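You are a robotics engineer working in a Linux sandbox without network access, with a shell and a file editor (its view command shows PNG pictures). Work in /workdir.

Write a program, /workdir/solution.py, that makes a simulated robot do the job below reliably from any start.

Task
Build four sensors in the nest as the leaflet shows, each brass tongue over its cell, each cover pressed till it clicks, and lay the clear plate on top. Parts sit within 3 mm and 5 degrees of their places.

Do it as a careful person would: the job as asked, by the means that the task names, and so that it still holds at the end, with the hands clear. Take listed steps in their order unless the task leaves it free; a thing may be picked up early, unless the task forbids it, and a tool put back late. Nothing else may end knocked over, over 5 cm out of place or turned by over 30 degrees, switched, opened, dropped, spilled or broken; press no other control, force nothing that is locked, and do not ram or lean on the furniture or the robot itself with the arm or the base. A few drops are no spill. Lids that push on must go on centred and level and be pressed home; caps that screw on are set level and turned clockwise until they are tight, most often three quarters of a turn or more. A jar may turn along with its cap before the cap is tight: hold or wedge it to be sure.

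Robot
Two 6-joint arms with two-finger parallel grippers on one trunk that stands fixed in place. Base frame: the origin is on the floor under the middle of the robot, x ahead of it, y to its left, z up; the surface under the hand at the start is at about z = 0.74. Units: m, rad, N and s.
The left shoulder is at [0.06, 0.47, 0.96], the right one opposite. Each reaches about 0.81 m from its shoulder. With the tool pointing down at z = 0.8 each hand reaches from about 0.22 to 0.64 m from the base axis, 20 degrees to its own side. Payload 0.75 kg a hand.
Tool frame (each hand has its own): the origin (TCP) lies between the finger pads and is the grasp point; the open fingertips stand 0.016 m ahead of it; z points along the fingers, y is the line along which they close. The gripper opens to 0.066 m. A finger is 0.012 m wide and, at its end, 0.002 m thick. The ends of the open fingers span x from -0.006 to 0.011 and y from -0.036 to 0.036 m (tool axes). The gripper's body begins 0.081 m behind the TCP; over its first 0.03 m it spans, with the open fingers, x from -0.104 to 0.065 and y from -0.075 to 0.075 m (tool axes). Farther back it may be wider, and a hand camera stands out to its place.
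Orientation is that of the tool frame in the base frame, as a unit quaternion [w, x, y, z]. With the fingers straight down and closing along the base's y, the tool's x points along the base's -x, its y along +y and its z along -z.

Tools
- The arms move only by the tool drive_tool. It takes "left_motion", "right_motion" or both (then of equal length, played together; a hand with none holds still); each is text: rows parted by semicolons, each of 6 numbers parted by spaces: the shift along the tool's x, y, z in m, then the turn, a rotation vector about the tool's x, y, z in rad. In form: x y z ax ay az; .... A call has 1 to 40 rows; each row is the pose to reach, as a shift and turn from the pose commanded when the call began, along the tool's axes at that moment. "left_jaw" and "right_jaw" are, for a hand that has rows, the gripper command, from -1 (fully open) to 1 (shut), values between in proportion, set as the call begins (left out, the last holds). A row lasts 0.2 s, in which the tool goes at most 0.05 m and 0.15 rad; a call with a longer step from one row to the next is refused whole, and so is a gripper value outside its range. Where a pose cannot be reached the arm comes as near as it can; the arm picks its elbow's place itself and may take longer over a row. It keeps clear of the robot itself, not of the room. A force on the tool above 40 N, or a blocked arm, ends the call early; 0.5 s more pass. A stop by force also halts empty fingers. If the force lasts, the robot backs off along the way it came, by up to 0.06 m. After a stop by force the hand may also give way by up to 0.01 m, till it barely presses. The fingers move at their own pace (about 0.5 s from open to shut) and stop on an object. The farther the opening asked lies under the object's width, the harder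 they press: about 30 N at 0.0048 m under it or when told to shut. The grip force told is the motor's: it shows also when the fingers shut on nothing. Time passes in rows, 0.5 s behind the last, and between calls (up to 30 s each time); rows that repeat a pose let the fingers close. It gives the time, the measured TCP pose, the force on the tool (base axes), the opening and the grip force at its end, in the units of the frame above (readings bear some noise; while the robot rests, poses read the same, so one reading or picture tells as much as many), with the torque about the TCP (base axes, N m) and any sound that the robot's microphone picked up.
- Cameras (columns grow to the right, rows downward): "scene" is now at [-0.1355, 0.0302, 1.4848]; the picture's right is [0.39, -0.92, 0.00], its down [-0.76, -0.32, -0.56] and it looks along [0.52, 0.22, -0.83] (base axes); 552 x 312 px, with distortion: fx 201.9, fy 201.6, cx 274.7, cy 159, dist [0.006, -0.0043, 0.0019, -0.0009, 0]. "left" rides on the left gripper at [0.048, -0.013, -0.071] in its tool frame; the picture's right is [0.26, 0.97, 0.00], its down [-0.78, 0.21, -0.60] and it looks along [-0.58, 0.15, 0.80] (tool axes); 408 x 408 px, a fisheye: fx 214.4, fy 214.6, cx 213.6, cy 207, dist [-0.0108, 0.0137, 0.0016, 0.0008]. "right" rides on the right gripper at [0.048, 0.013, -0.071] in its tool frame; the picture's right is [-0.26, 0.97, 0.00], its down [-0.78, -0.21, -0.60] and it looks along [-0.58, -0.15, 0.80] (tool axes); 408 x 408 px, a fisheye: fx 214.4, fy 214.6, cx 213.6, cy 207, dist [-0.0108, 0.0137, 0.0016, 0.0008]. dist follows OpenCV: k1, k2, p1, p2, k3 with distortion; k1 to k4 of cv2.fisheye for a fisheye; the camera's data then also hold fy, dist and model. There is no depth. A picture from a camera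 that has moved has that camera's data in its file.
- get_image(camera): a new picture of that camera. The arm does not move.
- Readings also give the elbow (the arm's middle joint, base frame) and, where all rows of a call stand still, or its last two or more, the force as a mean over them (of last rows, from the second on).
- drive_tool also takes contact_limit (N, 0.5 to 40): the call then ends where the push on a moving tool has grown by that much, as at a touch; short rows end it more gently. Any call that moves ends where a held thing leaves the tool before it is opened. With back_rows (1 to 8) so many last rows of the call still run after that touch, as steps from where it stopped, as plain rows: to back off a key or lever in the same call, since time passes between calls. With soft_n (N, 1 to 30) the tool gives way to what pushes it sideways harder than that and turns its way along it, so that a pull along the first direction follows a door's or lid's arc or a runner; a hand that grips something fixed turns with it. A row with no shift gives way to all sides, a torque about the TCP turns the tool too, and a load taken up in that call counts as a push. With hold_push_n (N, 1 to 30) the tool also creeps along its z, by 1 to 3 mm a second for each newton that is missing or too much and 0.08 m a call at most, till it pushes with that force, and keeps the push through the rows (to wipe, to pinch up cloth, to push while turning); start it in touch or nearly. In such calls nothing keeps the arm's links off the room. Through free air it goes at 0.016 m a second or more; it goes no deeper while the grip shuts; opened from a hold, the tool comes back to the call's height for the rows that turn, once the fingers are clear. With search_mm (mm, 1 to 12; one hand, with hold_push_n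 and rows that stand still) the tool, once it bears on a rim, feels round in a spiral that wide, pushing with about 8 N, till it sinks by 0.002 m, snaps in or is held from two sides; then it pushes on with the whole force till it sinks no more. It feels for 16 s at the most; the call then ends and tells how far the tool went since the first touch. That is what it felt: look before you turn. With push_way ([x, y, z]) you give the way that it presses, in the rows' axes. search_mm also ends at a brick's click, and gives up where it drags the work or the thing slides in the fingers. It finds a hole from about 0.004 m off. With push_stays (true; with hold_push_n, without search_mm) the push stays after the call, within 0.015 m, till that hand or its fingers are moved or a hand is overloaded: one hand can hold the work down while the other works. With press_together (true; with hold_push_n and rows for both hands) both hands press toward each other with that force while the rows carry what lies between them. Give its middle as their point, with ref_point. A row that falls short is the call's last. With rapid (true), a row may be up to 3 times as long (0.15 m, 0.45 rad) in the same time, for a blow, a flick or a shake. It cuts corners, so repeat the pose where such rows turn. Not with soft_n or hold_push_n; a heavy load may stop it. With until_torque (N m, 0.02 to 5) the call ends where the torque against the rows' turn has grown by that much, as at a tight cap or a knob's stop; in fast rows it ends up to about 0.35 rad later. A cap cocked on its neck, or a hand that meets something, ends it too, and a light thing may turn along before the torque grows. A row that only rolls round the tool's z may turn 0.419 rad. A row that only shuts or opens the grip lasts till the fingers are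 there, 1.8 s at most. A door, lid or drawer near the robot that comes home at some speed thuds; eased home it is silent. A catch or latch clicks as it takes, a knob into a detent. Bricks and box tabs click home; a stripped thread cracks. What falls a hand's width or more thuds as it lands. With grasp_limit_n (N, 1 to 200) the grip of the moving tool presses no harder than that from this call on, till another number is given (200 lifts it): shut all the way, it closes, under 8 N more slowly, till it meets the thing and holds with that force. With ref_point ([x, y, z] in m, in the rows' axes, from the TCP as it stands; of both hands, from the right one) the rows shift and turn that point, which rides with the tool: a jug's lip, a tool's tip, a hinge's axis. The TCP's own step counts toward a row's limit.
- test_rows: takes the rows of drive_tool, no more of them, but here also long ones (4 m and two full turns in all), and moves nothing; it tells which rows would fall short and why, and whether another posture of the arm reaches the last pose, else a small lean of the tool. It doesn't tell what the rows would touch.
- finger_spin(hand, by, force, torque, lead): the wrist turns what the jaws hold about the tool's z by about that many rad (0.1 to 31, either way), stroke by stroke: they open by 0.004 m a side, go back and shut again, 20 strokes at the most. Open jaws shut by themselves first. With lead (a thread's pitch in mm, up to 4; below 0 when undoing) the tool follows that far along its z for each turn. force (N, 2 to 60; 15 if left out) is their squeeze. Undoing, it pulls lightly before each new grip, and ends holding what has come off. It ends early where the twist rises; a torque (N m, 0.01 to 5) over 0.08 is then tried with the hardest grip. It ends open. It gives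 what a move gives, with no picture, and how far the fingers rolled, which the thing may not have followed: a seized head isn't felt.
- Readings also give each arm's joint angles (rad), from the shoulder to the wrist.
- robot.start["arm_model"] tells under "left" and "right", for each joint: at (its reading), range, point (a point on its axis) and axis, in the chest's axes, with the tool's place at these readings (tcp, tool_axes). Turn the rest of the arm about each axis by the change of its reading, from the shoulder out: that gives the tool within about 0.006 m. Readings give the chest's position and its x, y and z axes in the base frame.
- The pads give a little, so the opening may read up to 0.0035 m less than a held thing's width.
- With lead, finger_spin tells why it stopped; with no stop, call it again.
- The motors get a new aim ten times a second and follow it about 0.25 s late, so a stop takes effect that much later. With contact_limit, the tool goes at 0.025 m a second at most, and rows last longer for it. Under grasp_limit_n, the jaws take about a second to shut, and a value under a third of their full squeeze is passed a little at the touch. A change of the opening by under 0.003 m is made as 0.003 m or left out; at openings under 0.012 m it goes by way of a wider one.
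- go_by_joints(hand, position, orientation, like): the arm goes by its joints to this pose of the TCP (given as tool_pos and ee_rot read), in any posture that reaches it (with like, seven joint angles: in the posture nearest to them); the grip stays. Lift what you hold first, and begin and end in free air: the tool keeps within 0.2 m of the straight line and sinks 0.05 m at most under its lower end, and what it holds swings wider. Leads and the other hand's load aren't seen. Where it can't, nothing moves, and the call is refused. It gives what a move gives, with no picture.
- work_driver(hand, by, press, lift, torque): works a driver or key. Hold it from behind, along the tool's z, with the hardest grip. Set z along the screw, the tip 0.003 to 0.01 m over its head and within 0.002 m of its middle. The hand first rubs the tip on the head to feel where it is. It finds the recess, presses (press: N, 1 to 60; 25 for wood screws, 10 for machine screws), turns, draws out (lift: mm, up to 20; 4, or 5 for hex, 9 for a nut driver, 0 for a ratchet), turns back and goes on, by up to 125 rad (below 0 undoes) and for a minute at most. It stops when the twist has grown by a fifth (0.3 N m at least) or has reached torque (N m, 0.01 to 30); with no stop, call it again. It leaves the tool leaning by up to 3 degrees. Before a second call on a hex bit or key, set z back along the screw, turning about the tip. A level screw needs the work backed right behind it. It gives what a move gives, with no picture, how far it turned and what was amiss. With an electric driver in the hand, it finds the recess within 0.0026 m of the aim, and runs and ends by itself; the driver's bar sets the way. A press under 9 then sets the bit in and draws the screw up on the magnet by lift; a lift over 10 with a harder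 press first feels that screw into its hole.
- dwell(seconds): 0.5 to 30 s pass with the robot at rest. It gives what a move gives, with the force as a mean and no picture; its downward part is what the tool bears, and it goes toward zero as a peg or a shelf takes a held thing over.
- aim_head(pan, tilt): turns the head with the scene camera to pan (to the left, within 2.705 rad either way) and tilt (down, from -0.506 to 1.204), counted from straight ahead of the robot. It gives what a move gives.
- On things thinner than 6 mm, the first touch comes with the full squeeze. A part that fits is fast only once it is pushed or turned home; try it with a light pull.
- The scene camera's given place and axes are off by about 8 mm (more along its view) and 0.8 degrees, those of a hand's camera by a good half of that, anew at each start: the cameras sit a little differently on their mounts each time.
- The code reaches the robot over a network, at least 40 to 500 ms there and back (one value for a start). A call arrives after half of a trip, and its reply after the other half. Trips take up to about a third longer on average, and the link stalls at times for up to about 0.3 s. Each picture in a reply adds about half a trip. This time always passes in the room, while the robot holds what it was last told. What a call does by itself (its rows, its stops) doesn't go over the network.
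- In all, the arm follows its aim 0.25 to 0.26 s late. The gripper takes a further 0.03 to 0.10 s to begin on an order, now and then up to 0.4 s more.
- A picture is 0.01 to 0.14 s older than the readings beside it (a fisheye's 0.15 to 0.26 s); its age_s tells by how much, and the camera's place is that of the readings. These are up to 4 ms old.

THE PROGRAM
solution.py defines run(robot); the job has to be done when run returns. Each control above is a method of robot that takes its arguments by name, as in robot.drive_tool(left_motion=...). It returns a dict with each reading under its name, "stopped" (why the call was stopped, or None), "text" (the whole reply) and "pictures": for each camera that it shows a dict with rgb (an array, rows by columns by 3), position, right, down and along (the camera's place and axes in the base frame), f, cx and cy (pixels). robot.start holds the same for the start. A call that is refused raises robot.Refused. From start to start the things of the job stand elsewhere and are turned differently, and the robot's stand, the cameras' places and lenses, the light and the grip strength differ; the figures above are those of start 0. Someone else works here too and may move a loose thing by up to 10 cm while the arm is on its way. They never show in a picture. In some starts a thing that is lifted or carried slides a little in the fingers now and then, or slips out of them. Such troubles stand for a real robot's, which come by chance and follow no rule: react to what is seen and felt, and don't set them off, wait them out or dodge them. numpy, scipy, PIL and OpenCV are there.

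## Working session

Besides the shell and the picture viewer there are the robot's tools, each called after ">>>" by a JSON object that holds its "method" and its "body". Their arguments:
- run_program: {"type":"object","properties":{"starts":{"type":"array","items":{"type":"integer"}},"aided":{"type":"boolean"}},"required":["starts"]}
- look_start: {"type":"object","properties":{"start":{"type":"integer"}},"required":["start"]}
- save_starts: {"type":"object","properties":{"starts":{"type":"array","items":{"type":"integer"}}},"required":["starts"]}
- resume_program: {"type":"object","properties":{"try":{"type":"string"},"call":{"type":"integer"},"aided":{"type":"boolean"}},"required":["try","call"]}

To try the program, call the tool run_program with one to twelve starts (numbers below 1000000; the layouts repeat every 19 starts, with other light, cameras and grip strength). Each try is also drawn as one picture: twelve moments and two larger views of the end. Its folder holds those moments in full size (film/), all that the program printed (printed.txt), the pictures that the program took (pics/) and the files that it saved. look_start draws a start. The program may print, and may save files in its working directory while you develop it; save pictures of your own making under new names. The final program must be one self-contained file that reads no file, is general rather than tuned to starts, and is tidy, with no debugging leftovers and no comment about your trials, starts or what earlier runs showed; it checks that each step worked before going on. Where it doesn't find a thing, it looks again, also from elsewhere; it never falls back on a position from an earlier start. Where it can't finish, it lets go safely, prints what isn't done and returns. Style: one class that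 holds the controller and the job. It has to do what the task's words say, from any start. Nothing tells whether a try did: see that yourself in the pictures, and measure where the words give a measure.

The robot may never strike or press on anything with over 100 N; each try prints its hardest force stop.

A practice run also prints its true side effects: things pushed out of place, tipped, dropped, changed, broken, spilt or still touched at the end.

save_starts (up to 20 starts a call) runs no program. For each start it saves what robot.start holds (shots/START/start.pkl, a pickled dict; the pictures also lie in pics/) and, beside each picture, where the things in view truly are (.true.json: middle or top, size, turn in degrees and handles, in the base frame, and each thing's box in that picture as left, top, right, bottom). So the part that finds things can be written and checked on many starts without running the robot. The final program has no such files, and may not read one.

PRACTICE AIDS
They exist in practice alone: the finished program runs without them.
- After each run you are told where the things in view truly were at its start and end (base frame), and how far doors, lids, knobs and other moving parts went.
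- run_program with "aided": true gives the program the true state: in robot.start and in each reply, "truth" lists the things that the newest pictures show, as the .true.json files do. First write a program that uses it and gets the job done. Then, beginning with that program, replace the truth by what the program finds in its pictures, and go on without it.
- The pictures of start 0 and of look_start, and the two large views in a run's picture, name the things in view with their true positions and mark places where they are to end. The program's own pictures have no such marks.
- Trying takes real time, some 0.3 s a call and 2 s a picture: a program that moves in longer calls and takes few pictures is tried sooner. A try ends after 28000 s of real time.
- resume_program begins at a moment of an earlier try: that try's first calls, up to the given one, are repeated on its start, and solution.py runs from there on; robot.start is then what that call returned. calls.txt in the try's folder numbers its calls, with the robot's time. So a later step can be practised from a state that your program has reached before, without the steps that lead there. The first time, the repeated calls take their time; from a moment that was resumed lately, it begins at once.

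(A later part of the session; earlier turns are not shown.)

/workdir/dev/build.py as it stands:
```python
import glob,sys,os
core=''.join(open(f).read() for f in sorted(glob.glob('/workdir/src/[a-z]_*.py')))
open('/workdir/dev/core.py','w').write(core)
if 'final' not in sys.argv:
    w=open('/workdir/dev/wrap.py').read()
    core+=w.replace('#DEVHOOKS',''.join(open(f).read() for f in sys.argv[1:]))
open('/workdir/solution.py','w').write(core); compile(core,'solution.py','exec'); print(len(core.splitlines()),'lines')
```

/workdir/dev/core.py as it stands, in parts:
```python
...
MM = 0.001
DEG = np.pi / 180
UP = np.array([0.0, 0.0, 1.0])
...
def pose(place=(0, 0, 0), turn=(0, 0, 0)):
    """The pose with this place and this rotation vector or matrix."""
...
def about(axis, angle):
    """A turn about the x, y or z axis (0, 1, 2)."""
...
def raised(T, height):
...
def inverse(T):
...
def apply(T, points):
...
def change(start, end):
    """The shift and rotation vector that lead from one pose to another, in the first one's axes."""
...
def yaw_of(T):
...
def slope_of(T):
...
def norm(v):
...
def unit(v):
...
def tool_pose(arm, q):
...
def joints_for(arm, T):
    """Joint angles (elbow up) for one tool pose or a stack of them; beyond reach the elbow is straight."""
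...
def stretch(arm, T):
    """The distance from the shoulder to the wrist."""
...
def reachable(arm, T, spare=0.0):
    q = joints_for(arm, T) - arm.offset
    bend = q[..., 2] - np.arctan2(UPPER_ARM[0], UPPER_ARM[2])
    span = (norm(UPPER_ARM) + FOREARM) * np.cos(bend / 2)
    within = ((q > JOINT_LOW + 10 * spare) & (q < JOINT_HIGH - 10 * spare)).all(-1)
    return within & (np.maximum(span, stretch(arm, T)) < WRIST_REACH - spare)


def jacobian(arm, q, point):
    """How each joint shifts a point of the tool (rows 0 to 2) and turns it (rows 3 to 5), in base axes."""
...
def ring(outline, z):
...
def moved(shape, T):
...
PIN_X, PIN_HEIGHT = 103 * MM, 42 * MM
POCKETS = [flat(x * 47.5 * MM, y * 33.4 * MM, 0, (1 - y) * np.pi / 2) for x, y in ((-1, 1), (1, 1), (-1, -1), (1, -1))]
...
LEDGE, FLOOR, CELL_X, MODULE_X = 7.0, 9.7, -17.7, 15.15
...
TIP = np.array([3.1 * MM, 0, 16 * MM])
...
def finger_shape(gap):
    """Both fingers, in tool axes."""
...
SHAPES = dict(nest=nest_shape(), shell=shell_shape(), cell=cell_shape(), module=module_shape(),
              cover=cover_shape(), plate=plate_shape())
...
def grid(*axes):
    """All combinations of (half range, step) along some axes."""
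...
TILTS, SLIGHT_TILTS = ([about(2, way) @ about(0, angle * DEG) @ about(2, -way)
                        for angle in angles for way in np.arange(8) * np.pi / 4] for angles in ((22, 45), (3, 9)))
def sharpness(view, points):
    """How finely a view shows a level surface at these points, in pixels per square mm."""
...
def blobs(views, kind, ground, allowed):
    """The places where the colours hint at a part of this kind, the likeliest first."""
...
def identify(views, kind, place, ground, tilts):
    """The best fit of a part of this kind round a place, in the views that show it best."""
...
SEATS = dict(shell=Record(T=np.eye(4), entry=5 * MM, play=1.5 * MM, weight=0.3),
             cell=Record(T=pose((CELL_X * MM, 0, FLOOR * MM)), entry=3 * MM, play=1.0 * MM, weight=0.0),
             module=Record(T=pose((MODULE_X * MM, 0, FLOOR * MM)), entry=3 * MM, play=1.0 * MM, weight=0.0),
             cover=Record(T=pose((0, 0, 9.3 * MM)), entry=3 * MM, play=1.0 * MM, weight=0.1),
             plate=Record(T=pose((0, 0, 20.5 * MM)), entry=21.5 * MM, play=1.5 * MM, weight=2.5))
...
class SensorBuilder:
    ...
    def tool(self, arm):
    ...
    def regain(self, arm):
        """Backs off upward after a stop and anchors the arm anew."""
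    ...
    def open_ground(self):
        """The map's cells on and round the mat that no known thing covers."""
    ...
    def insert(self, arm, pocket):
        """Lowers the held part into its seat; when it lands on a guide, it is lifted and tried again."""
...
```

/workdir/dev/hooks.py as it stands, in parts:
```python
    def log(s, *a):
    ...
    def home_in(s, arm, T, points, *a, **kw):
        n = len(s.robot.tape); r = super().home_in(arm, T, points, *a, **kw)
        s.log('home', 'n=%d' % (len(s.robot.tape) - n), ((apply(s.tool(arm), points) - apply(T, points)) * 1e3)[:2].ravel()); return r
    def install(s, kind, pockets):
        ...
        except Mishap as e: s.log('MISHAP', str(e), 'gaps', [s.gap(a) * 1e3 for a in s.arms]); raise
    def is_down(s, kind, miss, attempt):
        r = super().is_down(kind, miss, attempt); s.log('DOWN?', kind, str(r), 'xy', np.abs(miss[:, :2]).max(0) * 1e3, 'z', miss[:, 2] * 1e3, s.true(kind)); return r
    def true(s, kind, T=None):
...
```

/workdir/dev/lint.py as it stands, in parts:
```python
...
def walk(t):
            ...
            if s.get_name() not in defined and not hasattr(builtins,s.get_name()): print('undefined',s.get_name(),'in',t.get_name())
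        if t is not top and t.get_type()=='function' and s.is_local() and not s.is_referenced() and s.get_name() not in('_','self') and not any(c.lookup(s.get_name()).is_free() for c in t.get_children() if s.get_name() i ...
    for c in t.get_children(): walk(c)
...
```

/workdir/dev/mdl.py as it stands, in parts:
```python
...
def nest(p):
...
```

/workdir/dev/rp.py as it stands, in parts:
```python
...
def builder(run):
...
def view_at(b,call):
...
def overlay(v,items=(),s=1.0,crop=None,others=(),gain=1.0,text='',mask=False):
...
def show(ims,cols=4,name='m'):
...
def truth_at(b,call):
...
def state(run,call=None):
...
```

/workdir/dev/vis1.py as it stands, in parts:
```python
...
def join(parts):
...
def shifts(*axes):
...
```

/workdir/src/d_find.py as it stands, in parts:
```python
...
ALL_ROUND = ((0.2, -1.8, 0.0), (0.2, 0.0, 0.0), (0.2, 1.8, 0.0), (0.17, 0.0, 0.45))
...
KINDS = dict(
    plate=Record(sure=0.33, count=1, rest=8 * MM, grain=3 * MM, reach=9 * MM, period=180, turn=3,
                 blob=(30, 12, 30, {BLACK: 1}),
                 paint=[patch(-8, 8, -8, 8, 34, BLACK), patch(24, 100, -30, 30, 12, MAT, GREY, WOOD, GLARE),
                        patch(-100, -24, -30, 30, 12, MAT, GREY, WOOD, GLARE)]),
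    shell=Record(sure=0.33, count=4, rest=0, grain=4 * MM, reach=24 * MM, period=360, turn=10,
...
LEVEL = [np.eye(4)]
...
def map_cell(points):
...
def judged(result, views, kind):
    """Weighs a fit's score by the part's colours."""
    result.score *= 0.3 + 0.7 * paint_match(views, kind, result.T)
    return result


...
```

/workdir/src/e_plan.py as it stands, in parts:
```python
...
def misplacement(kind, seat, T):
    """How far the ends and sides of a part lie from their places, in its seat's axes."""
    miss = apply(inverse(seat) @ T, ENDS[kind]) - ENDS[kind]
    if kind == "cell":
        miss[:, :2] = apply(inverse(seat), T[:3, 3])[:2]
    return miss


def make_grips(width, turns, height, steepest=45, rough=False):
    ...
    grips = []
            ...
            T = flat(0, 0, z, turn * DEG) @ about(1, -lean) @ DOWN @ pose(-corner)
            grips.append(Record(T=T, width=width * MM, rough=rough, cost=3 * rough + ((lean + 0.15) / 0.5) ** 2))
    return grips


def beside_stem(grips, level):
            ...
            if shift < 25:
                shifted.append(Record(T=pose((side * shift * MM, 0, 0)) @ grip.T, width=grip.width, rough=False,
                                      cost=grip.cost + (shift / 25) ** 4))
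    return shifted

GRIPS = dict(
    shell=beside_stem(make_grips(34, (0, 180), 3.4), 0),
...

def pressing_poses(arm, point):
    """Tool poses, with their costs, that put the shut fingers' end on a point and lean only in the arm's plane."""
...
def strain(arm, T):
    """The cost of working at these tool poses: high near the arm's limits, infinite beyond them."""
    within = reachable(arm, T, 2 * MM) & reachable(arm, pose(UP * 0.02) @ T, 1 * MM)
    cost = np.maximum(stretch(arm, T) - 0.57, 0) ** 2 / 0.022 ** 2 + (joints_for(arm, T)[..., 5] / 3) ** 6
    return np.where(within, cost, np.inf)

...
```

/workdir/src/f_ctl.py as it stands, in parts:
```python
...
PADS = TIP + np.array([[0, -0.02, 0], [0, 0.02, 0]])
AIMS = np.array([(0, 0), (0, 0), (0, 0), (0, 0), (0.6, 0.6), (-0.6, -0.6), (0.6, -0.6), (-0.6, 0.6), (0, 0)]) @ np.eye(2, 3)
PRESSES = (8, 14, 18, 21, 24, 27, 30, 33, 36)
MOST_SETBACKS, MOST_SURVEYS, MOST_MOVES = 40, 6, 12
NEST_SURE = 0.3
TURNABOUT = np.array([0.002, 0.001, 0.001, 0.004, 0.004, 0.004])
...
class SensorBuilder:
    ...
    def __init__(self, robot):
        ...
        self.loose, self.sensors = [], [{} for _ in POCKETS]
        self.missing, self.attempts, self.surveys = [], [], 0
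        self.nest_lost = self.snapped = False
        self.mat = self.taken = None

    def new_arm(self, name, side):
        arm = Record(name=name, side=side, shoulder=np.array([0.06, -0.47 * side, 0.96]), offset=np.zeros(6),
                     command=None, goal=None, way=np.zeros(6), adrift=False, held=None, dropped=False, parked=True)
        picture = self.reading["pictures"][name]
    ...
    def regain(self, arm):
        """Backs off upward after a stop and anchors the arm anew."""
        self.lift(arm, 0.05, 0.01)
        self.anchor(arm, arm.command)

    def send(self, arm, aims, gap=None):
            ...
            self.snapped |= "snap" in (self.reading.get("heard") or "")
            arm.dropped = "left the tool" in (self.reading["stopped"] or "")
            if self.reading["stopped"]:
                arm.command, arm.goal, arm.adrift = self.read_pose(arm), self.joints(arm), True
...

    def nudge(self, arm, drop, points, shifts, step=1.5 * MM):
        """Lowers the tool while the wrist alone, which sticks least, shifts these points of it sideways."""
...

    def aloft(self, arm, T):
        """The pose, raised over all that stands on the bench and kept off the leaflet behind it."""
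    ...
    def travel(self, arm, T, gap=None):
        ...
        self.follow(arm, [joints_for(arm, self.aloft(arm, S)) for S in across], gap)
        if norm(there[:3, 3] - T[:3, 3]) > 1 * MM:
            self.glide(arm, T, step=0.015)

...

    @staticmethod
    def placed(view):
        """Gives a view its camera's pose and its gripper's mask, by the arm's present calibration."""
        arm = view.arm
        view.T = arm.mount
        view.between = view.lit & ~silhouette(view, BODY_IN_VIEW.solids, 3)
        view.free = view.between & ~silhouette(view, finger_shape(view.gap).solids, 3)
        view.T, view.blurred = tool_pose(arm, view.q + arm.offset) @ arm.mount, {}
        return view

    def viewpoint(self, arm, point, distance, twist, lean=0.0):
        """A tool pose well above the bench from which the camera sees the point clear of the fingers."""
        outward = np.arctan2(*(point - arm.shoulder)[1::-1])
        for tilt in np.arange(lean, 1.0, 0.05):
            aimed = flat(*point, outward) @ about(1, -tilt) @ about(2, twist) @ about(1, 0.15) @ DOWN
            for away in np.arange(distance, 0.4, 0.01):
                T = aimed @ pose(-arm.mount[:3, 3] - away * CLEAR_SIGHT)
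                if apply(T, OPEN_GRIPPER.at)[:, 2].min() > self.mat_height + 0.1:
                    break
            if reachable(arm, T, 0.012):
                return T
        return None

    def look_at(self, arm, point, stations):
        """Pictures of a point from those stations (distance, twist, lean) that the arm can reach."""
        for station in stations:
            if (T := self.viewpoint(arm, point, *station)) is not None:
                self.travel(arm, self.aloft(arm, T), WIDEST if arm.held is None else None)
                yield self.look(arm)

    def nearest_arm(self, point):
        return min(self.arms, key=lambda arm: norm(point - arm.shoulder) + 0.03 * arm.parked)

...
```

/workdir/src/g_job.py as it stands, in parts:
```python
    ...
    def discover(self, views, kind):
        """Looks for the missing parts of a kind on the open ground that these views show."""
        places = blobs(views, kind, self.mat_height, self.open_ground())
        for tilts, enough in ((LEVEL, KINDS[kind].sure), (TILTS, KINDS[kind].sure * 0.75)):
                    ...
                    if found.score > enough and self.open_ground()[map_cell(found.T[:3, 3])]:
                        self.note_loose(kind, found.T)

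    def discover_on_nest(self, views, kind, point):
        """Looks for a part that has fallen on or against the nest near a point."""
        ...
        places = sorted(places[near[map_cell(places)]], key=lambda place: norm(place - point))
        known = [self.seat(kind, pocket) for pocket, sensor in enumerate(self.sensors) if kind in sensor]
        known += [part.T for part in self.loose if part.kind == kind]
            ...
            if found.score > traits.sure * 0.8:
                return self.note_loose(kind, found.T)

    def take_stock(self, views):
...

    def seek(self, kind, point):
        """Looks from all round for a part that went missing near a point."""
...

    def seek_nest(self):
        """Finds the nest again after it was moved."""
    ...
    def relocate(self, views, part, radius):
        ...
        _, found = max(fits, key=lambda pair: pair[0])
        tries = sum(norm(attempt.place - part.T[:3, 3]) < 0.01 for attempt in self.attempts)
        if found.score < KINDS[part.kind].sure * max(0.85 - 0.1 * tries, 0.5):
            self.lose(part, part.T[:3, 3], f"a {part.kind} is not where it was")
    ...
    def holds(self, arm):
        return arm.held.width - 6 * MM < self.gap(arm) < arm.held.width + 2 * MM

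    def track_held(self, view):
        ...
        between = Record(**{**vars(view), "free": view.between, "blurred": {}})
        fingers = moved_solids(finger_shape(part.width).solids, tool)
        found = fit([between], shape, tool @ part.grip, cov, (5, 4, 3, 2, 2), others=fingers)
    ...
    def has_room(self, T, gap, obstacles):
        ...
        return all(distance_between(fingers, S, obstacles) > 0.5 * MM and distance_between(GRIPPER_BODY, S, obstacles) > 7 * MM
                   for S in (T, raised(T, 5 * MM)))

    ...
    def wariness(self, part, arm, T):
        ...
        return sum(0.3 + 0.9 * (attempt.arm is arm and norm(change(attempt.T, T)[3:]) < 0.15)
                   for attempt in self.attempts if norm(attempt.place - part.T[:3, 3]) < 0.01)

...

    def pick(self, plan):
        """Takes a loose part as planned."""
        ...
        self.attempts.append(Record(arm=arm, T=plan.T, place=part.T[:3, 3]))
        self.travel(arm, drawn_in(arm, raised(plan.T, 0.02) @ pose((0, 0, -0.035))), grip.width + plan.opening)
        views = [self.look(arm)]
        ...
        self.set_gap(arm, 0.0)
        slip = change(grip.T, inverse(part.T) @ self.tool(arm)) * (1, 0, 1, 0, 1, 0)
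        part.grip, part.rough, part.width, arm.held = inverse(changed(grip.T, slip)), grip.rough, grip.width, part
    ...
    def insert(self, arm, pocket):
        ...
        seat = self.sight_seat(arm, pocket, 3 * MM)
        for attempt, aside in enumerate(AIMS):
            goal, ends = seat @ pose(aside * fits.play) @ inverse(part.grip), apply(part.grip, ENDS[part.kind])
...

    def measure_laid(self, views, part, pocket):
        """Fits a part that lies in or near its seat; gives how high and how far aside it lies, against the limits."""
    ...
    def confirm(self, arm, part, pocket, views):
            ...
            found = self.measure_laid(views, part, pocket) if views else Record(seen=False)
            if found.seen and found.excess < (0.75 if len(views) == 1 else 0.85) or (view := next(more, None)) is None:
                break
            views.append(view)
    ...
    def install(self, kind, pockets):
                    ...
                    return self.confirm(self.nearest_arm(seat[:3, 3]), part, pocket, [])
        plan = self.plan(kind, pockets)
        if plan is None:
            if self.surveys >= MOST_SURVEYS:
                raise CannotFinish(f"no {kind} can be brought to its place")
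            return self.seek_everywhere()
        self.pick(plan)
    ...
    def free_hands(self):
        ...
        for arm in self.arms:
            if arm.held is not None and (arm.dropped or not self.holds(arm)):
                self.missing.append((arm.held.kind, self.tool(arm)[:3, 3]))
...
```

```bash
cd /workdir && cat > dev/v26.py <<'EOF'
import sys,re; sys.path.insert(0,'/workdir/dev')
from rp import *
np.set_printoptions(precision=1,floatmode='fixed')
P=[]
for s in (0,1,2,3,4,6):
    run='017_start%d'%s; b=builder(run); D=[(int(l.split()[0]),l.split()[2],l.split()[3]=='True') for l in open('/workdir/runs/%s/log.txt'%run) if 'DOWN?' in l]
    seq=[]; prev=0
    for call,kind,ok in D:
        N={n['how']:n for n in b.notes if n['kind']=='fit' and n['view']==call}
        if kind in('cell','module'):
            if call-prev>14 and seq: seq=[]
            arm=[x for x in b.arms if x.name==[n for n in b.notes if n['kind']=='look' and n['call']==call][0]['arm']][0]
            seat=N['shell']['T']@SEATS[kind].T; m=N['held']['T'][:3,3]-seat[:3,3]; r=unit((seat[:3,3]-arm.shoulder)*(1,1,0)); t=np.cross(UP,r)
            b.reading=b.tape[call-1][2]; A=b.tool(arm)@N['held']['grip']; b.reading=b.tape[call-2][2]; B=b.tool(arm)@N['held']['grip']; d=A[:3,3]-B[:3,3]
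            P.append([s,len(seq),kind=='cell',m@r*1e3,m@t*1e3,m[2]*1e3,d@r*1e3,d@t*1e3,d[2]*1e3,*(seq[-1] if seq else (0,0))]); seq.append((m@r*1e3,m@t*1e3))
        prev=call
P=np.array(P); P=P[(np.abs(P[:,3:5]).max(1)<3.2)&(P[:,1]<4)]
print(len(P),'miss r,t,z mean',P[:,3:6].mean(0),'sd',P[:,3:6].std(0),'last step r,t,z',P[:,6:9].mean(0),P[:,6:9].std(0))
Q=P[P[:,1]>0]; print('autocorr r %.2f t %.2f'%(np.corrcoef(Q[:,3],Q[:,9])[0,1],np.corrcoef(Q[:,4],Q[:,10])[0,1]),len(Q),'retries sd',Q[:,3:5].std(0))
F=P[P[:,1]==0]; print('first',F[:,3:5].mean(0),F[:,3:5].std(0)); print('before last step',(P[:,3:5]-P[:,6:8]).mean(0),(P[:,3:5]-P[:,6:8]).std(0), 'corr', np.corrcoef(P[:,3]-P[:,6],P[:,3])[0,1],np.corrcoef(P[:,4]-P[:,7],P[:,4])[0,1])
EOF
python3 dev/v26.py
```

```text
122 miss r,t,z mean [0.7 0.0 2.4] sd [0.9 0.5 1.5] last step r,t,z [ 0.8  0.0 -3.2] [0.9 0.5 1.7]
autocorr r 0.23 t 0.21 67 retries sd [0.8 0.5]
first [0.6 0.0] [0.9 0.5]
before last step [-0.1  0.0] [0.7 0.5] corr 0.3207679098026351 0.5288326525306011
```

```bash
cd /workdir && cat > dev/v27.py <<'EOF'
import sys,re; sys.path.insert(0,'/workdir/dev')
from rp import *
np.set_printoptions(precision=2,floatmode='fixed')
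P=[]
for s in (0,1,2,3,4,6):
    run='017_start%d'%s; b=builder(run); D=[(int(l.split()[0]),l.split()[2]) for l in open('/workdir/runs/%s/log.txt'%run) if 'DOWN?' in l]
    M={n['call']:n for n in b.notes if n['kind']=='move'}
    for call,kind in D:
        if kind=='plate' or call-2 not in M: continue
        n,p=M[call-1],M[call-2]; arm=[x for x in b.arms if x.name==n['arm']][0]; tip=lambda q:apply(tool_pose(arm,q),TIP)*1e3
        r=unit((tip(n['q'])/1e3-arm.shoulder)*(1,1,0)); d=tip(n['q'])-tip(n['q0']); g=tip(n['goal'])-tip(p['goal']); Z=tool_pose(arm,n['q'])[:3,2]
        P.append([d@r-g@r,d[2]-g[2],g[2],Z@r,stretch(arm,tool_pose(arm,n['q'])),kind in('shell','cover'),*((n['q']-n['q0'])-(n['goal']-p['goal']))[[1,2,4]]*1e3,(tip(n['q0'])-tip(p['goal']))@r])
P=np.array(P); P=P[(np.abs(P[:,0])<4)&(P[:,1]<8)]; print(len(P),P.mean(0),P.std(0))
for name,sel in (('free',P[:,1]<1),('1-2.5',(P[:,1]>1)&(P[:,1]<2.5)),('blocked',P[:,1]>2.5)): print(name,sel.sum(),P[sel].mean(0),P[sel][:,0].std())
X=np.c_[np.ones(len(P)),P[:,[1,2,3,4,9]]]; c=np.linalg.lstsq(X,P[:,0],rcond=None)[0]; print(c,(P[:,0]-X@c).std())
EOF
python3 dev/v27.py
```

```text
257 [ 0.92  4.04 -7.38  0.15  0.56  0.24 -6.33 -1.25  3.01 -0.46] [1.01 1.61 1.07 0.14 0.02 0.43 3.32 4.35 6.57 1.11]
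free 9 [-0.11  0.70 -7.16  0.23  0.56  0.67 -0.07 -2.40  3.92 -1.00] 0.6227411972282698
1-2.5 45 [ 0.15  1.83 -7.67  0.18  0.56  0.49 -2.93 -0.33  2.38 -0.49] 0.6712985708906793
blocked 203 [ 1.13  4.68 -7.33  0.14  0.55  0.16 -7.36 -1.40  3.11 -0.43] 0.9705817931913262
[ 2.61  0.37  0.03  1.21 -5.95 -0.30] 0.7818616564793873
```

```bash
cd /workdir
cat > dev/v28.py <<'EOF'
import sys; sys.path.insert(0,'/workdir/dev')
from rp import *
b=state('017_start4',214); ims=[]
for lo,hi,P in ((226,234,(.6132,.1562,.7594)),(1335,1366,(.6289,-.1585,.7592))):
    V=[view_at(b,n['call']) for n in b.notes if n['kind']=='look' and lo<=n['call']<=hi]
    B=blobs(V,'cell',b.mat_height,b.open_ground()); p=min(B,key=lambda q:norm(q-P)); t=time.time(); f=identify(V,'cell',p,b.mat_height,TILTS); print(f.score,f.amount,f.T[:3,3],slope_of(f.T)/DEG,time.time()-t)
    V.sort(key=lambda v:-sharpness(v,np.array([P]))[0])
    ims+=[overlay(v,[(SHAPES['cell'],f.T)],3.,(P,50)) for v in V[:2]]
show(ims,4)
EOF
python3 dev/v28.py
```

```text
0.464448094833056 29.325031544035603 [0.6321 0.1529 0.7486] 46.19199345278484 0.09723234176635742
0.5042578165011133 19.810444048920164 [ 0.6277 -0.1589  0.7612] 51.05852142631441 0.07679557800292969
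```

View /workdir/tmp/m.png

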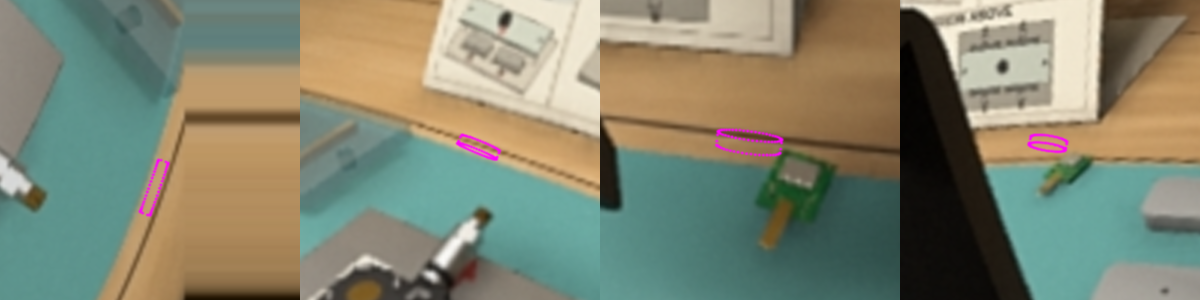

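```bash
cd /workdir && cp -r src tmp/src_017 && cat > /tmp/ed.py <<'EOF'
import sys
def sub(path, old, new):
    p='/workdir/src/'+path; s=open(p).read()
    assert s.count(old)==1, (path, s.count(old), old[:70]); open(p,'w').write(s.replace(old,new))
def between(path, start, end, new):
    p='/workdir/src/'+path; s=open(p).read(); i=s.index(start); j=s.index(end,i+1); assert s.count(start)==1,(start,s.count(start)); open(p,'w').write(s[:i]+new+s[j:])
EOF
cp /tmp/ed.py dev/ed.py; cat > /tmp/e1.py <<'EOF'
import sys; sys.path.insert(0,'/workdir/dev')
from ed import *
# ---- control
between('f_ctl.py','    def nudge(self','    def aloft(self','''    @staticmethod
    def way_down(arm, drop, points, shifts, axes, step):
        """Poses that lower the tool while the wrist alone, which sticks least, shifts these points of it sideways."""
        rows = np.vstack([axes.T[:2] @ jacobian(arm, arm.goal, point)[:3, 3:] for point in points])
        wrist = np.linalg.solve(rows.T @ rows + np.eye(3) * 1e-4, rows.T @ shifts[:, :2].ravel())
        start = tool_pose(arm, arm.goal + np.r_[0, 0, 0, wrist])
        drop += (apply(start, points) - apply(tool_pose(arm, arm.goal), points)).mean(0) @ axes[:, 2]
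        return [pose(-axes[:, 2] * depth) @ start for depth in np.linspace(0, drop, int(abs(drop) / step) + 2)[1:]]

    def home_in(self, arm, T, points, gains=(1.0, 0.7, 0.5, 0.5, 0.5, 0.5)):
        """Comes down onto a pose in ever shorter steps, which average out the tremor; false if it is held up."""
        axes = approach_axes(T)
        for k, gain in enumerate(gains):
            miss = (apply(self.tool(arm), points) - apply(T, points)) @ axes
            above = miss[:, 2].mean()
            if k >= 2 and abs(above) < 1.2 * MM and norm(miss[:, :2]).max() < 1.0 * MM:
                break
            if (apply(self.tool(arm), points) - apply(tool_pose(arm, arm.goal), points)).mean(0) @ axes[:, 2] > MOST_LAG:
                return False
            drop = min(0.55 * above + 1 * MM, above) * (abs(above) > 1.2 * MM)
            self.follow(arm, [joints_for(arm, S) for S in self.way_down(arm, drop, points, -gain * miss, axes, 1.5 * MM)])
        return True

    def land(self, arm, T, points):
        """Comes down the last bit, slanting inward, since an arm that bears on something slides outward."""
        miss = apply(self.tool(arm), points) - apply(T, points)
        path = self.way_down(arm, min(miss[:, 2].mean() + 1 * MM, 10 * MM), points, -0.3 * miss, np.eye(3), 0.7 * MM)
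        inward = unit((arm.shoulder - T[:3, 3]) * (1, 1, 0))
        slants = [0.28 * max(4 * MM - S[2, 3] + path[-1][2, 3], 0) for S in path]
        self.follow(arm, [joints_for(arm, pose(inward * slant) @ S) for slant, S in zip(slants, path)])

''')
sub('f_ctl.py','''        if norm(there[:3, 3] - T[:3, 3]) > 1 * MM:
''','''        if norm(self.tool(arm)[:3, 3] - there[:3, 3]) > 9 * MM:
            self.anchor(arm, arm.command)
        if norm(there[:3, 3] - T[:3, 3]) > 1 * MM:
''')
sub('f_ctl.py','''        self.lift(arm, 0.05, 0.01)
        self.anchor(arm, arm.command)
''','''        self.lift(arm, 0.06, 0.01)
        try:
            self.anchor(arm, arm.command)
        except self.robot.Refused:
            self.lift(arm, 0.06, 0.01)
            self.anchor(arm, PARKED[arm.name])
''')
sub('f_ctl.py','''AIMS = np.array([(0, 0), (0, 0), (0, 0), (0, 0), (0.6, 0.6), (-0.6, -0.6), (0.6, -0.6), (-0.6, 0.6), (0, 0)]) @ np.eye(2, 3)
''','')
sub('f_ctl.py','MOST_SETBACKS, MOST_SURVEYS, MOST_MOVES = 40, 6, 12\n','MOST_SETBACKS, MOST_SURVEYS, MOST_MOVES, MOST_LANDINGS, MOST_PULLS = 40, 6, 12, 12, 6\nMOST_LAG, EASY_REACH, LEEWAY = 6 * MM, 0.633, 0.037\n')
sub('f_ctl.py','self.missing, self.attempts, self.surveys = [], [], 0','self.missing, self.attempts, self.surveys, self.pulls = [], [], 0, 0')
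sub('f_ctl.py','self.mat = self.taken = None','self.mat = self.taken = self.nest_home = None')
# ---- planning helpers
sub('e_plan.py','''        miss[:, :2] = apply(inverse(seat), T[:3, 3])[:2]
''','''        miss[:, :2] = apply(inverse(seat @ about(2, np.pi / 4)), T[:3, 3])[:2]
''')
sub('e_plan.py',"in its seat's axes.","along the axes of its guides.")
sub('e_plan.py','''            grips.append(Record(T=T, width=width * MM, rough=rough, cost=3 * rough + ((lean + 0.15) / 0.5) ** 2))
''','''            cost = 3 * rough + ((lean + 0.15) / 0.5) ** 2 + (max(lean - 0.35, 0) / 0.15) ** 2
            grips.append(Record(T=T, width=width * MM, rough=rough, cost=cost))
''')
sub('e_plan.py','width=grip.width, rough=False,\n','width=grip.width, rough=grip.rough,\n')
between('e_plan.py','GRIPS = dict(','def pressing_poses','''SKEW = (-22, 22, 158, 202)
GRIPS = dict(
    shell=beside_stem(make_grips(34, (0, 180), 3.4) + make_grips(42, SKEW, 3.0, rough=True), 0),
    cell=make_grips(24.5, (0, 90, 180, 270), 2.0),
    module=make_grips(23, (0, 180), 2.0) + make_grips(34.7, (48.5, 131.5, 228.5, 311.5), 2.0, rough=True),
    cover=beside_stem(make_grips(34, (0, 180), 4.5), LEDGE) + make_grips(42, SKEW, 3.5, rough=True),
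    plate=make_grips(30, range(0, 360, 15), 17, 55),
    pin=make_grips(8, range(0, 360, 15), 24))


def approach_axes(T):
    """Axes for coming down on a grip: the second is its closing line, the third as near upright as can be."""
    level = unit(np.cross(T[:3, 1], UP))
    return np.c_[level, T[:3, 1], np.cross(level, T[:3, 1])]


def backed_off(T, distance):
    return pose(approach_axes(T)[:, 2] * distance) @ T


''')
between('e_plan.py','    cost = np.maximum(stretch','    return np.where(within','''    q = joints_for(arm, T)
    cost = (np.maximum(stretch(arm, T) - 0.57, 0) / 0.022) ** 2 + (T[..., 2, 1] / 0.35) ** 2
    cost += (q[..., 3] / 1.3) ** 6 + (np.maximum(0.6 - q[..., 4], 0) / 0.15) ** 2 + (q[..., 5] / 3) ** 6
''')
sub('e_plan.py',"high near the arm's limits, infinite beyond them.","high when rolled or near the arm's limits, infinite beyond them.")
# ---- finding
sub('d_find.py','''    """Weighs a fit's score by the part's colours."""
    result.score *= 0.3 + 0.7 * paint_match(views, kind, result.T)
''','''    """Weighs a fit's score by the part's colours, and lowers it if the part is only seen edge on."""
    facing = max(unit(view.T[:3, 3] - result.T[:3, 3]) @ result.T[:3, 2] for view in views)
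    result.score *= (0.3 + 0.7 * paint_match(views, kind, result.T)) * np.clip(facing / 0.55, 0, 1) ** 2
''')
between('g_job.py','        places = blobs(views, kind','    def discover_on_nest','''        if not self.count(kind):
            return
        traits, fits = KINDS[kind], []
        from_edge = map_distance(self.mat) + map_distance(~self.mat)
        for place in blobs(views, kind, self.mat_height, self.open_ground()):
            fits.append(identify(views, kind, place, self.mat_height, LEVEL))
            if len(fits) < 20 and (fits[-1].score < traits.sure or from_edge[map_cell(place)] < traits.blob[2] * MM):
                fits.append(identify(views, kind, place, self.mat_height, TILTS))
                fits[-1].score -= 0.03
        for found in sorted(fits, key=lambda result: -result.score):
            if self.count(kind) and found.score > 0.8 * traits.sure and self.open_ground()[map_cell(found.T[:3, 3])]:
                self.note_loose(kind, found.T)

''')
between('g_job.py','    def seek(self','    def seek_nest','''    def tries_at(self, point):
        return [attempt for attempt in self.attempts if norm((attempt.place - point)[:2]) < 0.012]

    def seek(self, kind, point):
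        """Looks from all round for a part that went missing near a point."""
        if len(self.tries_at(point)) % 4 == 3:
            return self.seek_everywhere()
        point = np.r_[point[:2], self.mat_height]
        views = list(self.look_at(self.nearest_arm(point), point, ALL_ROUND))
        if not self.open_ground()[map_cell(point)]:
            self.discover_on_nest(views, kind, point, 0.05)
        self.discover(views, kind)
        return self.discover_on_nest(views, kind, point, 0.05)

    def seek_everywhere(self):
        """Surveys the whole bench anew, and then the nest."""
        if self.surveys >= MOST_SURVEYS:
            raise CannotFinish("a part can't be found or can't be brought to its place")
        views = [view for arm in self.arms for view in self.survey(arm)]
        self.surveys += 1
        self.loose = [part for part in self.loose if part.T[2, 3] > self.nest.T[2, 3] - 2 * MM]
        self.take_stock(views)
        if any(self.count(kind) for kind in KINDS):
            middle = self.nest.T[:3, 3]
            views += self.look_at(self.nearest_arm(middle), middle, ALL_ROUND)
            for kind in KINDS:
                self.discover_on_nest(views, kind, middle, 0.14)

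''')
between('g_job.py','    def discover_on_nest','        known = [self.seat','''    def discover_on_nest(self, views, kind, point, radius):
        """Looks for a missing part that has fallen on or against the nest near a point."""
        if not self.count(kind):
            return
        traits, ground = KINDS[kind], self.nest.T[2, 3] + 8 * MM - KINDS[kind].rest
        near = map_distance(map_outline(moved(self.assembly(), self.nest.T).solids)) < 0.02
        places = ring(point[:2] + grid(*[(radius, 1.8 * traits.reach)] * 2), ground + traits.blob[0] * MM)
        places = sorted(places[near[map_cell(places)]], key=lambda place: norm(place - point))
''')
sub('g_job.py','''                return self.note_loose(kind, found.T)
''','''                self.note_loose(kind, found.T)
                return
''')
sub('g_job.py','''        tries = sum(norm(attempt.place - part.T[:3, 3]) < 0.01 for attempt in self.attempts)
        if found.score < KINDS[part.kind].sure * max(0.85 - 0.1 * tries, 0.5):''','''        if found.score < KINDS[part.kind].sure * max(0.85 - 0.1 * len(self.tries_at(part.T[:3, 3])), 0.5):''')
sub('g_job.py','''                   for attempt in self.attempts if norm(attempt.place - part.T[:3, 3]) < 0.01)''','''                   for attempt in self.tries_at(part.T[:3, 3]))''')
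sub('g_job.py','''        return arm.held.width - 6 * MM < self.gap(arm) < arm.held.width + 2 * MM
''','''        """Whether the fingers stand as far apart as the held part should keep them."""
        return abs(self.gap(arm) - arm.held.width + 1.5 * MM) < (12 * MM if arm.held.rough else 3.5 * MM)
''')
sub('g_job.py','finger_shape(part.width).solids','finger_shape(round(view.gap + 1.3 * MM, 3)).solids')
sub('g_job.py','for S in (T, raised(T, 5 * MM)))','for S in (T, backed_off(T, 5 * MM)))')
# ---- handling
between('g_job.py','        self.travel(arm, drawn_in(arm, raised(plan.T, 0.02)','        slip = change','''        self.travel(arm, drawn_in(arm, backed_off(plan.T, 0.02) @ pose((0, 0, -0.035))), grip.width + plan.opening)
        views = [self.look(arm)]
        self.relocate(views, part, 16 * MM)
        if strain(arm, part.T @ grip.T) == np.inf or norm(change(plan.source, part.T) * (1, 1, 1, 0.05, 0.05, 0.05)) > 8 * MM:
            raise Mishap(f"the {part.kind} needs another grip")
        self.glide(arm, backed_off(part.T @ grip.T, 14 * MM))
        views.append(self.look(arm))
        self.relocate(views, part, 4 * MM)
        self.close_on(arm, part.T @ grip.T, grip.width)
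''')
sub('g_job.py','''    def pick(self, plan):''','''    def close_on(self, arm, T, width):
        """Comes down on a grip and shuts the fingers; where a finger meets the ground, they close in first."""
        self.home_in(arm, backed_off(T, 8 * MM), PADS, (1.0,))
        if not self.home_in(arm, T, PADS, (0.7, 0.5, 0.5, 0.5)):
            self.set_gap(arm, width + 2 * MM)
            if norm(self.tool(arm)[:3, 3] - T[:3, 3]) > 4 * MM:
                self.glide(arm, backed_off(T, 0.02), gap=width + OPEN_WIDE)
                raise Mishap("the fingers were held up")
        self.set_gap(arm, 0.0)

    def pull_nest(self):
        """Draws the nest a little nearer, by one pin, if a pocket is hard to reach; tells whether it did."""
        def reach(T):
            return max(min(norm((T @ pocket)[:2, 3] - arm.shoulder[:2]) for arm in self.arms) for pocket in POCKETS)

        if self.nest_home is None or norm(self.nest.T[:3, 3] - self.nest_home[:3, 3]) > LEEWAY + 0.02:
            self.nest_home = self.nest.T
        goals = [pose(shift) @ self.nest_home for shift in grid((LEEWAY, 2 * MM), (LEEWAY, 2 * MM), (0, 1)) if norm(shift) < LEEWAY]
        goal = min(goals, key=lambda T: max(reach(T), EASY_REACH - 5 * MM) + 0.1 * norm(T[:3, 3] - self.nest_home[:3, 3]))
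        if reach(self.nest.T) < max(reach(goal), EASY_REACH) + 7 * MM or self.pulls >= MOST_PULLS:
            return False
        self.pulls += 1
        pins = np.array([[-PIN_X, 0, 0], [PIN_X, 0, 0]])
        ways = (apply(goal, pins) - apply(self.nest.T, pins)) * (1, 1, 0)
        pin, way = max(zip(pins, ways), key=lambda pair: norm(pair[1]))
        options = self.options("pin", self.nest.T @ pose(pin), False)
        options = [o for o in options if strain(o.arm, pose(way) @ o.T) < 2 and self.has_room(o.T, 0.03, self.obstacles())]
        if not options:
            return False
        arm, grip = options[0].arm, options[0].grip
        self.travel(arm, self.aloft(arm, options[0].T), 0.03)
        self.track_nest(self.look(arm), 8 * MM)
        T, self.nest_lost = self.nest.T @ pose(pin) @ grip.T, True
        self.glide(arm, backed_off(T, 14 * MM))
        self.close_on(arm, T, grip.width)
        lead = np.zeros(3)
        for _ in range(6):
            self.glide(arm, drawn_in(arm, pose(way + lead) @ T), 3 * MM)
            short = (T[:3, 3] + way - self.tool(arm)[:3, 3]) * (1, 1, 0)
            if norm(short) < 4 * MM or norm(lead) > 0.04:
                break
            lead += 0.8 * short
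        self.glide(arm, self.tool(arm))
        self.set_gap(arm, 0.03)
        self.lift(arm, 0.035, 8 * MM)
        self.seek_nest()
        return True

    def pick(self, plan):''')
between('g_job.py','        for attempt, aside in enumerate(AIMS):','    def measure_laid','''        for attempt in range(MOST_LANDINGS):
            goal, ends = seat @ inverse(part.grip), apply(part.grip, ENDS[part.kind])
            if attempt or norm(change(tool_pose(arm, arm.goal), goal)[3:5]) > 0.025:
                self.glide(arm, drawn_in(arm, raised(goal, fits.entry + 9 * MM)))
            if self.home_in(arm, raised(goal, fits.entry + 2.5 * MM), ends):
                self.land(arm, goal, ends)
                seat = self.sight_seat(arm, pocket, 2 * MM)
                miss = misplacement(part.kind, seat, self.tool(arm) @ part.grip)
                if self.may_let_go(part.kind, miss, attempt):
                    if part.kind == "plate":
                        self.lift(arm, -miss[:, 2].min() - 0.5 * MM, 2 * MM)
                    return
            elif attempt >= 2:
                break
            self.lift(arm, 11 * MM)
        self.missing += [(kind, seat[:3, 3]) for kind in KINDS if self.count(kind) > (kind == part.kind)]
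        raise Mishap(f"the {part.kind} does not go in")

    def may_let_go(self, kind, miss, attempt):
        """Whether a part that misses its seat by so much is between its guides or will drop between them."""
        high, aside = miss[:, 2].mean() / SEATS[kind].entry, np.abs(miss[:, :2]).max() / SEATS[kind].play
        if kind == "plate":
            return miss[:, 2].max() < SEATS[kind].entry - 4 * MM
        return high < 1.3 and aside < 0.7 + 0.03 * attempt + 0.6 * max(1 - high / 0.55, 0)

''')
sub('g_job.py','''            if found.seen and found.excess < (0.75 if len(views) == 1 else 0.85) or (view := next(more, None)) is None:
''','''            beyond_doubt = found.seen and found.excess < 0.85 and len(views) > (part.kind in ("cell", "module"))
            if beyond_doubt or (view := next(more, None)) is None:
''')
sub('g_job.py','''            if self.surveys >= MOST_SURVEYS:
                raise CannotFinish(f"no {kind} can be brought to its place")
''','')
sub('g_job.py','''        plan = self.plan(kind, pockets)
        if plan is None:''','''        if self.pull_nest():
            return None
        plan = self.plan(kind, pockets)
        if plan is None:''')
sub('g_job.py','(arm.dropped or not self.holds(arm))','self.gap(arm) < 3 * MM')
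sub('f_ctl.py','''            arm.dropped = "left the tool" in (self.reading["stopped"] or "")
''','')
sub('f_ctl.py',' dropped=False,','')
EOF
python3 /tmp/e1.py && python3 - <<'EOF'
s=open('/workdir/dev/hooks.py').read()
s=s.replace("def is_down(s, kind, miss, attempt):\n        r = super().is_down(","def may_let_go(s, kind, miss, attempt):\n        r = super().may_let_go(")
s=s.replace("s.log('home', 'n=%d'","s.log('home' if r else 'HELDUP', 'n=%d'")
s+='''    def seek_nest(s):
        T0 = s.nest.T; super().seek_nest(); s.log('NESTAT', s.nest.T[:3, 3] * 1e3, yaw_of(s.nest.T) / DEG, 'moved', (s.nest.T[:3, 3] - T0[:3, 3]) * 1e3)
    def anchor(s, arm, T):
        s.log('ANCHOR', arm.name); return super().anchor(arm, T)
'''
open('/workdir/dev/hooks.py','w').write(s)
l=open('/workdir/dev/lint.py').read().replace("print('unused local',s.get_name(),'in',t.get_name())","pass"); open('/workdir/dev/lint.py','w').write(l)
EOF
python3 dev/build.py dev/hooks.py && python3 dev/lint.py
```

```text
1832 lines
unused globals ['run']
unknown self. set() unused methods set() unused attrs set()
long lines [1402, 1613, 1739]
```

```bash
cd /workdir && cat > /tmp/e2.py <<'EOF'
import sys; sys.path.insert(0,'/workdir/dev')
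from ed import *
between('g_job.py','''            if arm.held is not None and self.gap(arm) < 3 * MM''','        if self.nest_lost:','''            if arm.adrift:
                self.regain(arm)
            if arm.held is not None and self.gap(arm) < 0.5 * arm.held.width:
                self.missing.append((arm.held.kind, self.tool(arm)[:3, 3]))
                arm.held = None
''')
EOF
python3 /tmp/e2.py; python3 dev/build.py dev/hooks.py
cat > dev/tfind.py <<'EOF'
"""python3 dev/tfind.py RUN... : offline stock taking vs truth"""
import sys; sys.path.insert(0,'/workdir/dev')
from rp import *
import core
def fresh(run):
    b=builder(run); c=[n for n in b.notes if n['kind']=='calib'][-1]['call']
    return b,[view_at(b,n['call']) for n in b.notes if n['kind']=='look' and n['call']<=c],c
def all_truth(b,c):
    L=[]
    for k in range(c+1):
        if b.tape[k][2].get('truth'):
            for t in truth_at(b,k):
                if all(t.kind!=o.kind or norm(t.T[:3,3]-o.T[:3,3])>.01 for o in L): L.append(t)
    return L
if __name__=='__main__':
  idf=core.identify
  for run in sys.argv[1:]:
    b,V,c=fresh(run); F={}
    def spy(views,kind,*a): r=idf(views,kind,*a); F.setdefault(kind,[]).append(r); return r
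    core.identify=spy; t0=time.time(); b.take_stock(V); tr=all_truth(b,c); out=[]
    for kind in KINDS:
        row=[]; P=[p for p in b.loose if p.kind==kind]
        for p in P:
            f=[f for f in F[kind] if f.score and f.T is p.T][0]; t=min((t for t in tr if t.kind==kind),key=lambda t:norm(t.T[:2,3]-p.T[:2,3])); ok=norm(t.T[:2,3]-p.T[:2,3])<.03
            bad=ok and abs(t.tilt-slope_of(p.T)/DEG)>8
            row.append('%.2f%s%s'%(f.score,'' if ok else '?',('/%d'%(slope_of(p.T)/DEG)+('!%d'%t.tilt if bad else '')) if slope_of(p.T)>.1 or bad else ''))
        other=max((f.score for f in F[kind] if f.score and all(norm(f.T[:2,3]-p.T[:2,3])>.035 for p in P)),default=0)
        out.append('%s %s (%.2f)%s'%(kind[:3],' '.join(row),other,' MISSING'*bool(b.count(kind))))
    print(run[4:],'%.0fs'%(time.time()-t0),' | '.join(out))
EOF
(python3 dev/tfind.py 017_start0 017_start1 017_start2 010_start5 > /tmp/a.txt 2>&1 & python3 dev/tfind.py 017_start3 017_start4 017_start6 010_start7 010_start9 > /tmp/b.txt 2>&1; wait); cat /tmp/a.txt /tmp/b.txt
```

```text
1832 lines
start0 54s pla 0.42 (0.30) | she 0.46 0.45 0.44 0.42 (0.21) | cov 0.75? 0.70 0.66? 0.64 (0.36) | mod 0.55 0.42 0.36 0.35 (0.08) | cel 0.72 0.69 0.67 0.65 (0.37)
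start1 57s pla 0.51 (0.27) | she 0.55 0.54 0.51 0.47 (0.23) | cov 0.79 0.72? 0.71? 0.63/24 (0.41) | mod 0.51 0.43 0.40 (0.17) MISSING | cel 0.75 0.72 0.72 0.69 (0.30)
start2 63s pla 0.53 (0.35) | she 0.54 0.52 0.51 0.47 (0.21) | cov 0.76? 0.71 0.69 0.65 (0.24) | mod 0.56 0.49 0.45 0.44 (0.17) | cel 0.73 0.73 0.72 0.72 (0.33)
Traceback (most recent call last):
  File "/workdir/dev/tfind.py", line 18, in <module>
    b,V,c=fresh(run); F={}
          ~~~~~^^^^^
  File "/workdir/dev/tfind.py", line 6, in fresh
    b=builder(run); c=[n for n in b.notes if n['kind']=='calib'][-1]['call']
                      ~~~~~~~~~~~~~~~~~~~~~~~~~~~~~~~~~~~~~~~~~~^^^^
IndexError: list index out of range
start3 53s pla 0.51 (0.26) | she 0.56 0.52 0.52 0.52 (0.22) | cov 0.72? 0.71? 0.69 0.67 (0.40) | mod 0.49 0.44/37 0.39 0.38/34 (0.10) | cel 0.71 0.68 0.64 0.64 (0.27)
start4 56s pla 0.51 (0.23) | she 0.51 0.51 0.45/15 0.42/26 (0.20) | cov 0.74 0.70? 0.66 0.56?/27 (0.40) | mod 0.59 0.50 0.46 0.42 (0.09) | cel 0.76 0.71 0.69 0.66 (0.37)
start6 66s pla 0.46 (0.22) | she 0.50 0.45 0.44 0.39/21 (0.20) | cov 0.73? 0.72 0.68? 0.59 (0.38) | mod 0.55 0.43 0.42 0.36 (0.18) | cel 0.78 0.72 0.71 0.66 (0.33)
Traceback (most recent call last):
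  File "/workdir/dev/tfind.py", line 18, in <module>
    b,V,c=fresh(run); F={}
          ~~~~~^^^^^
  File "/workdir/dev/tfind.py", line 6, in fresh
    b=builder(run); c=[n for n in b.notes if n['kind']=='calib'][-1]['call']
                      ~~~~~~~~~~~~~~~~~~~~~~~~~~~~~~~~~~~~~~~~~~^^^^
IndexError: list index out of range
```

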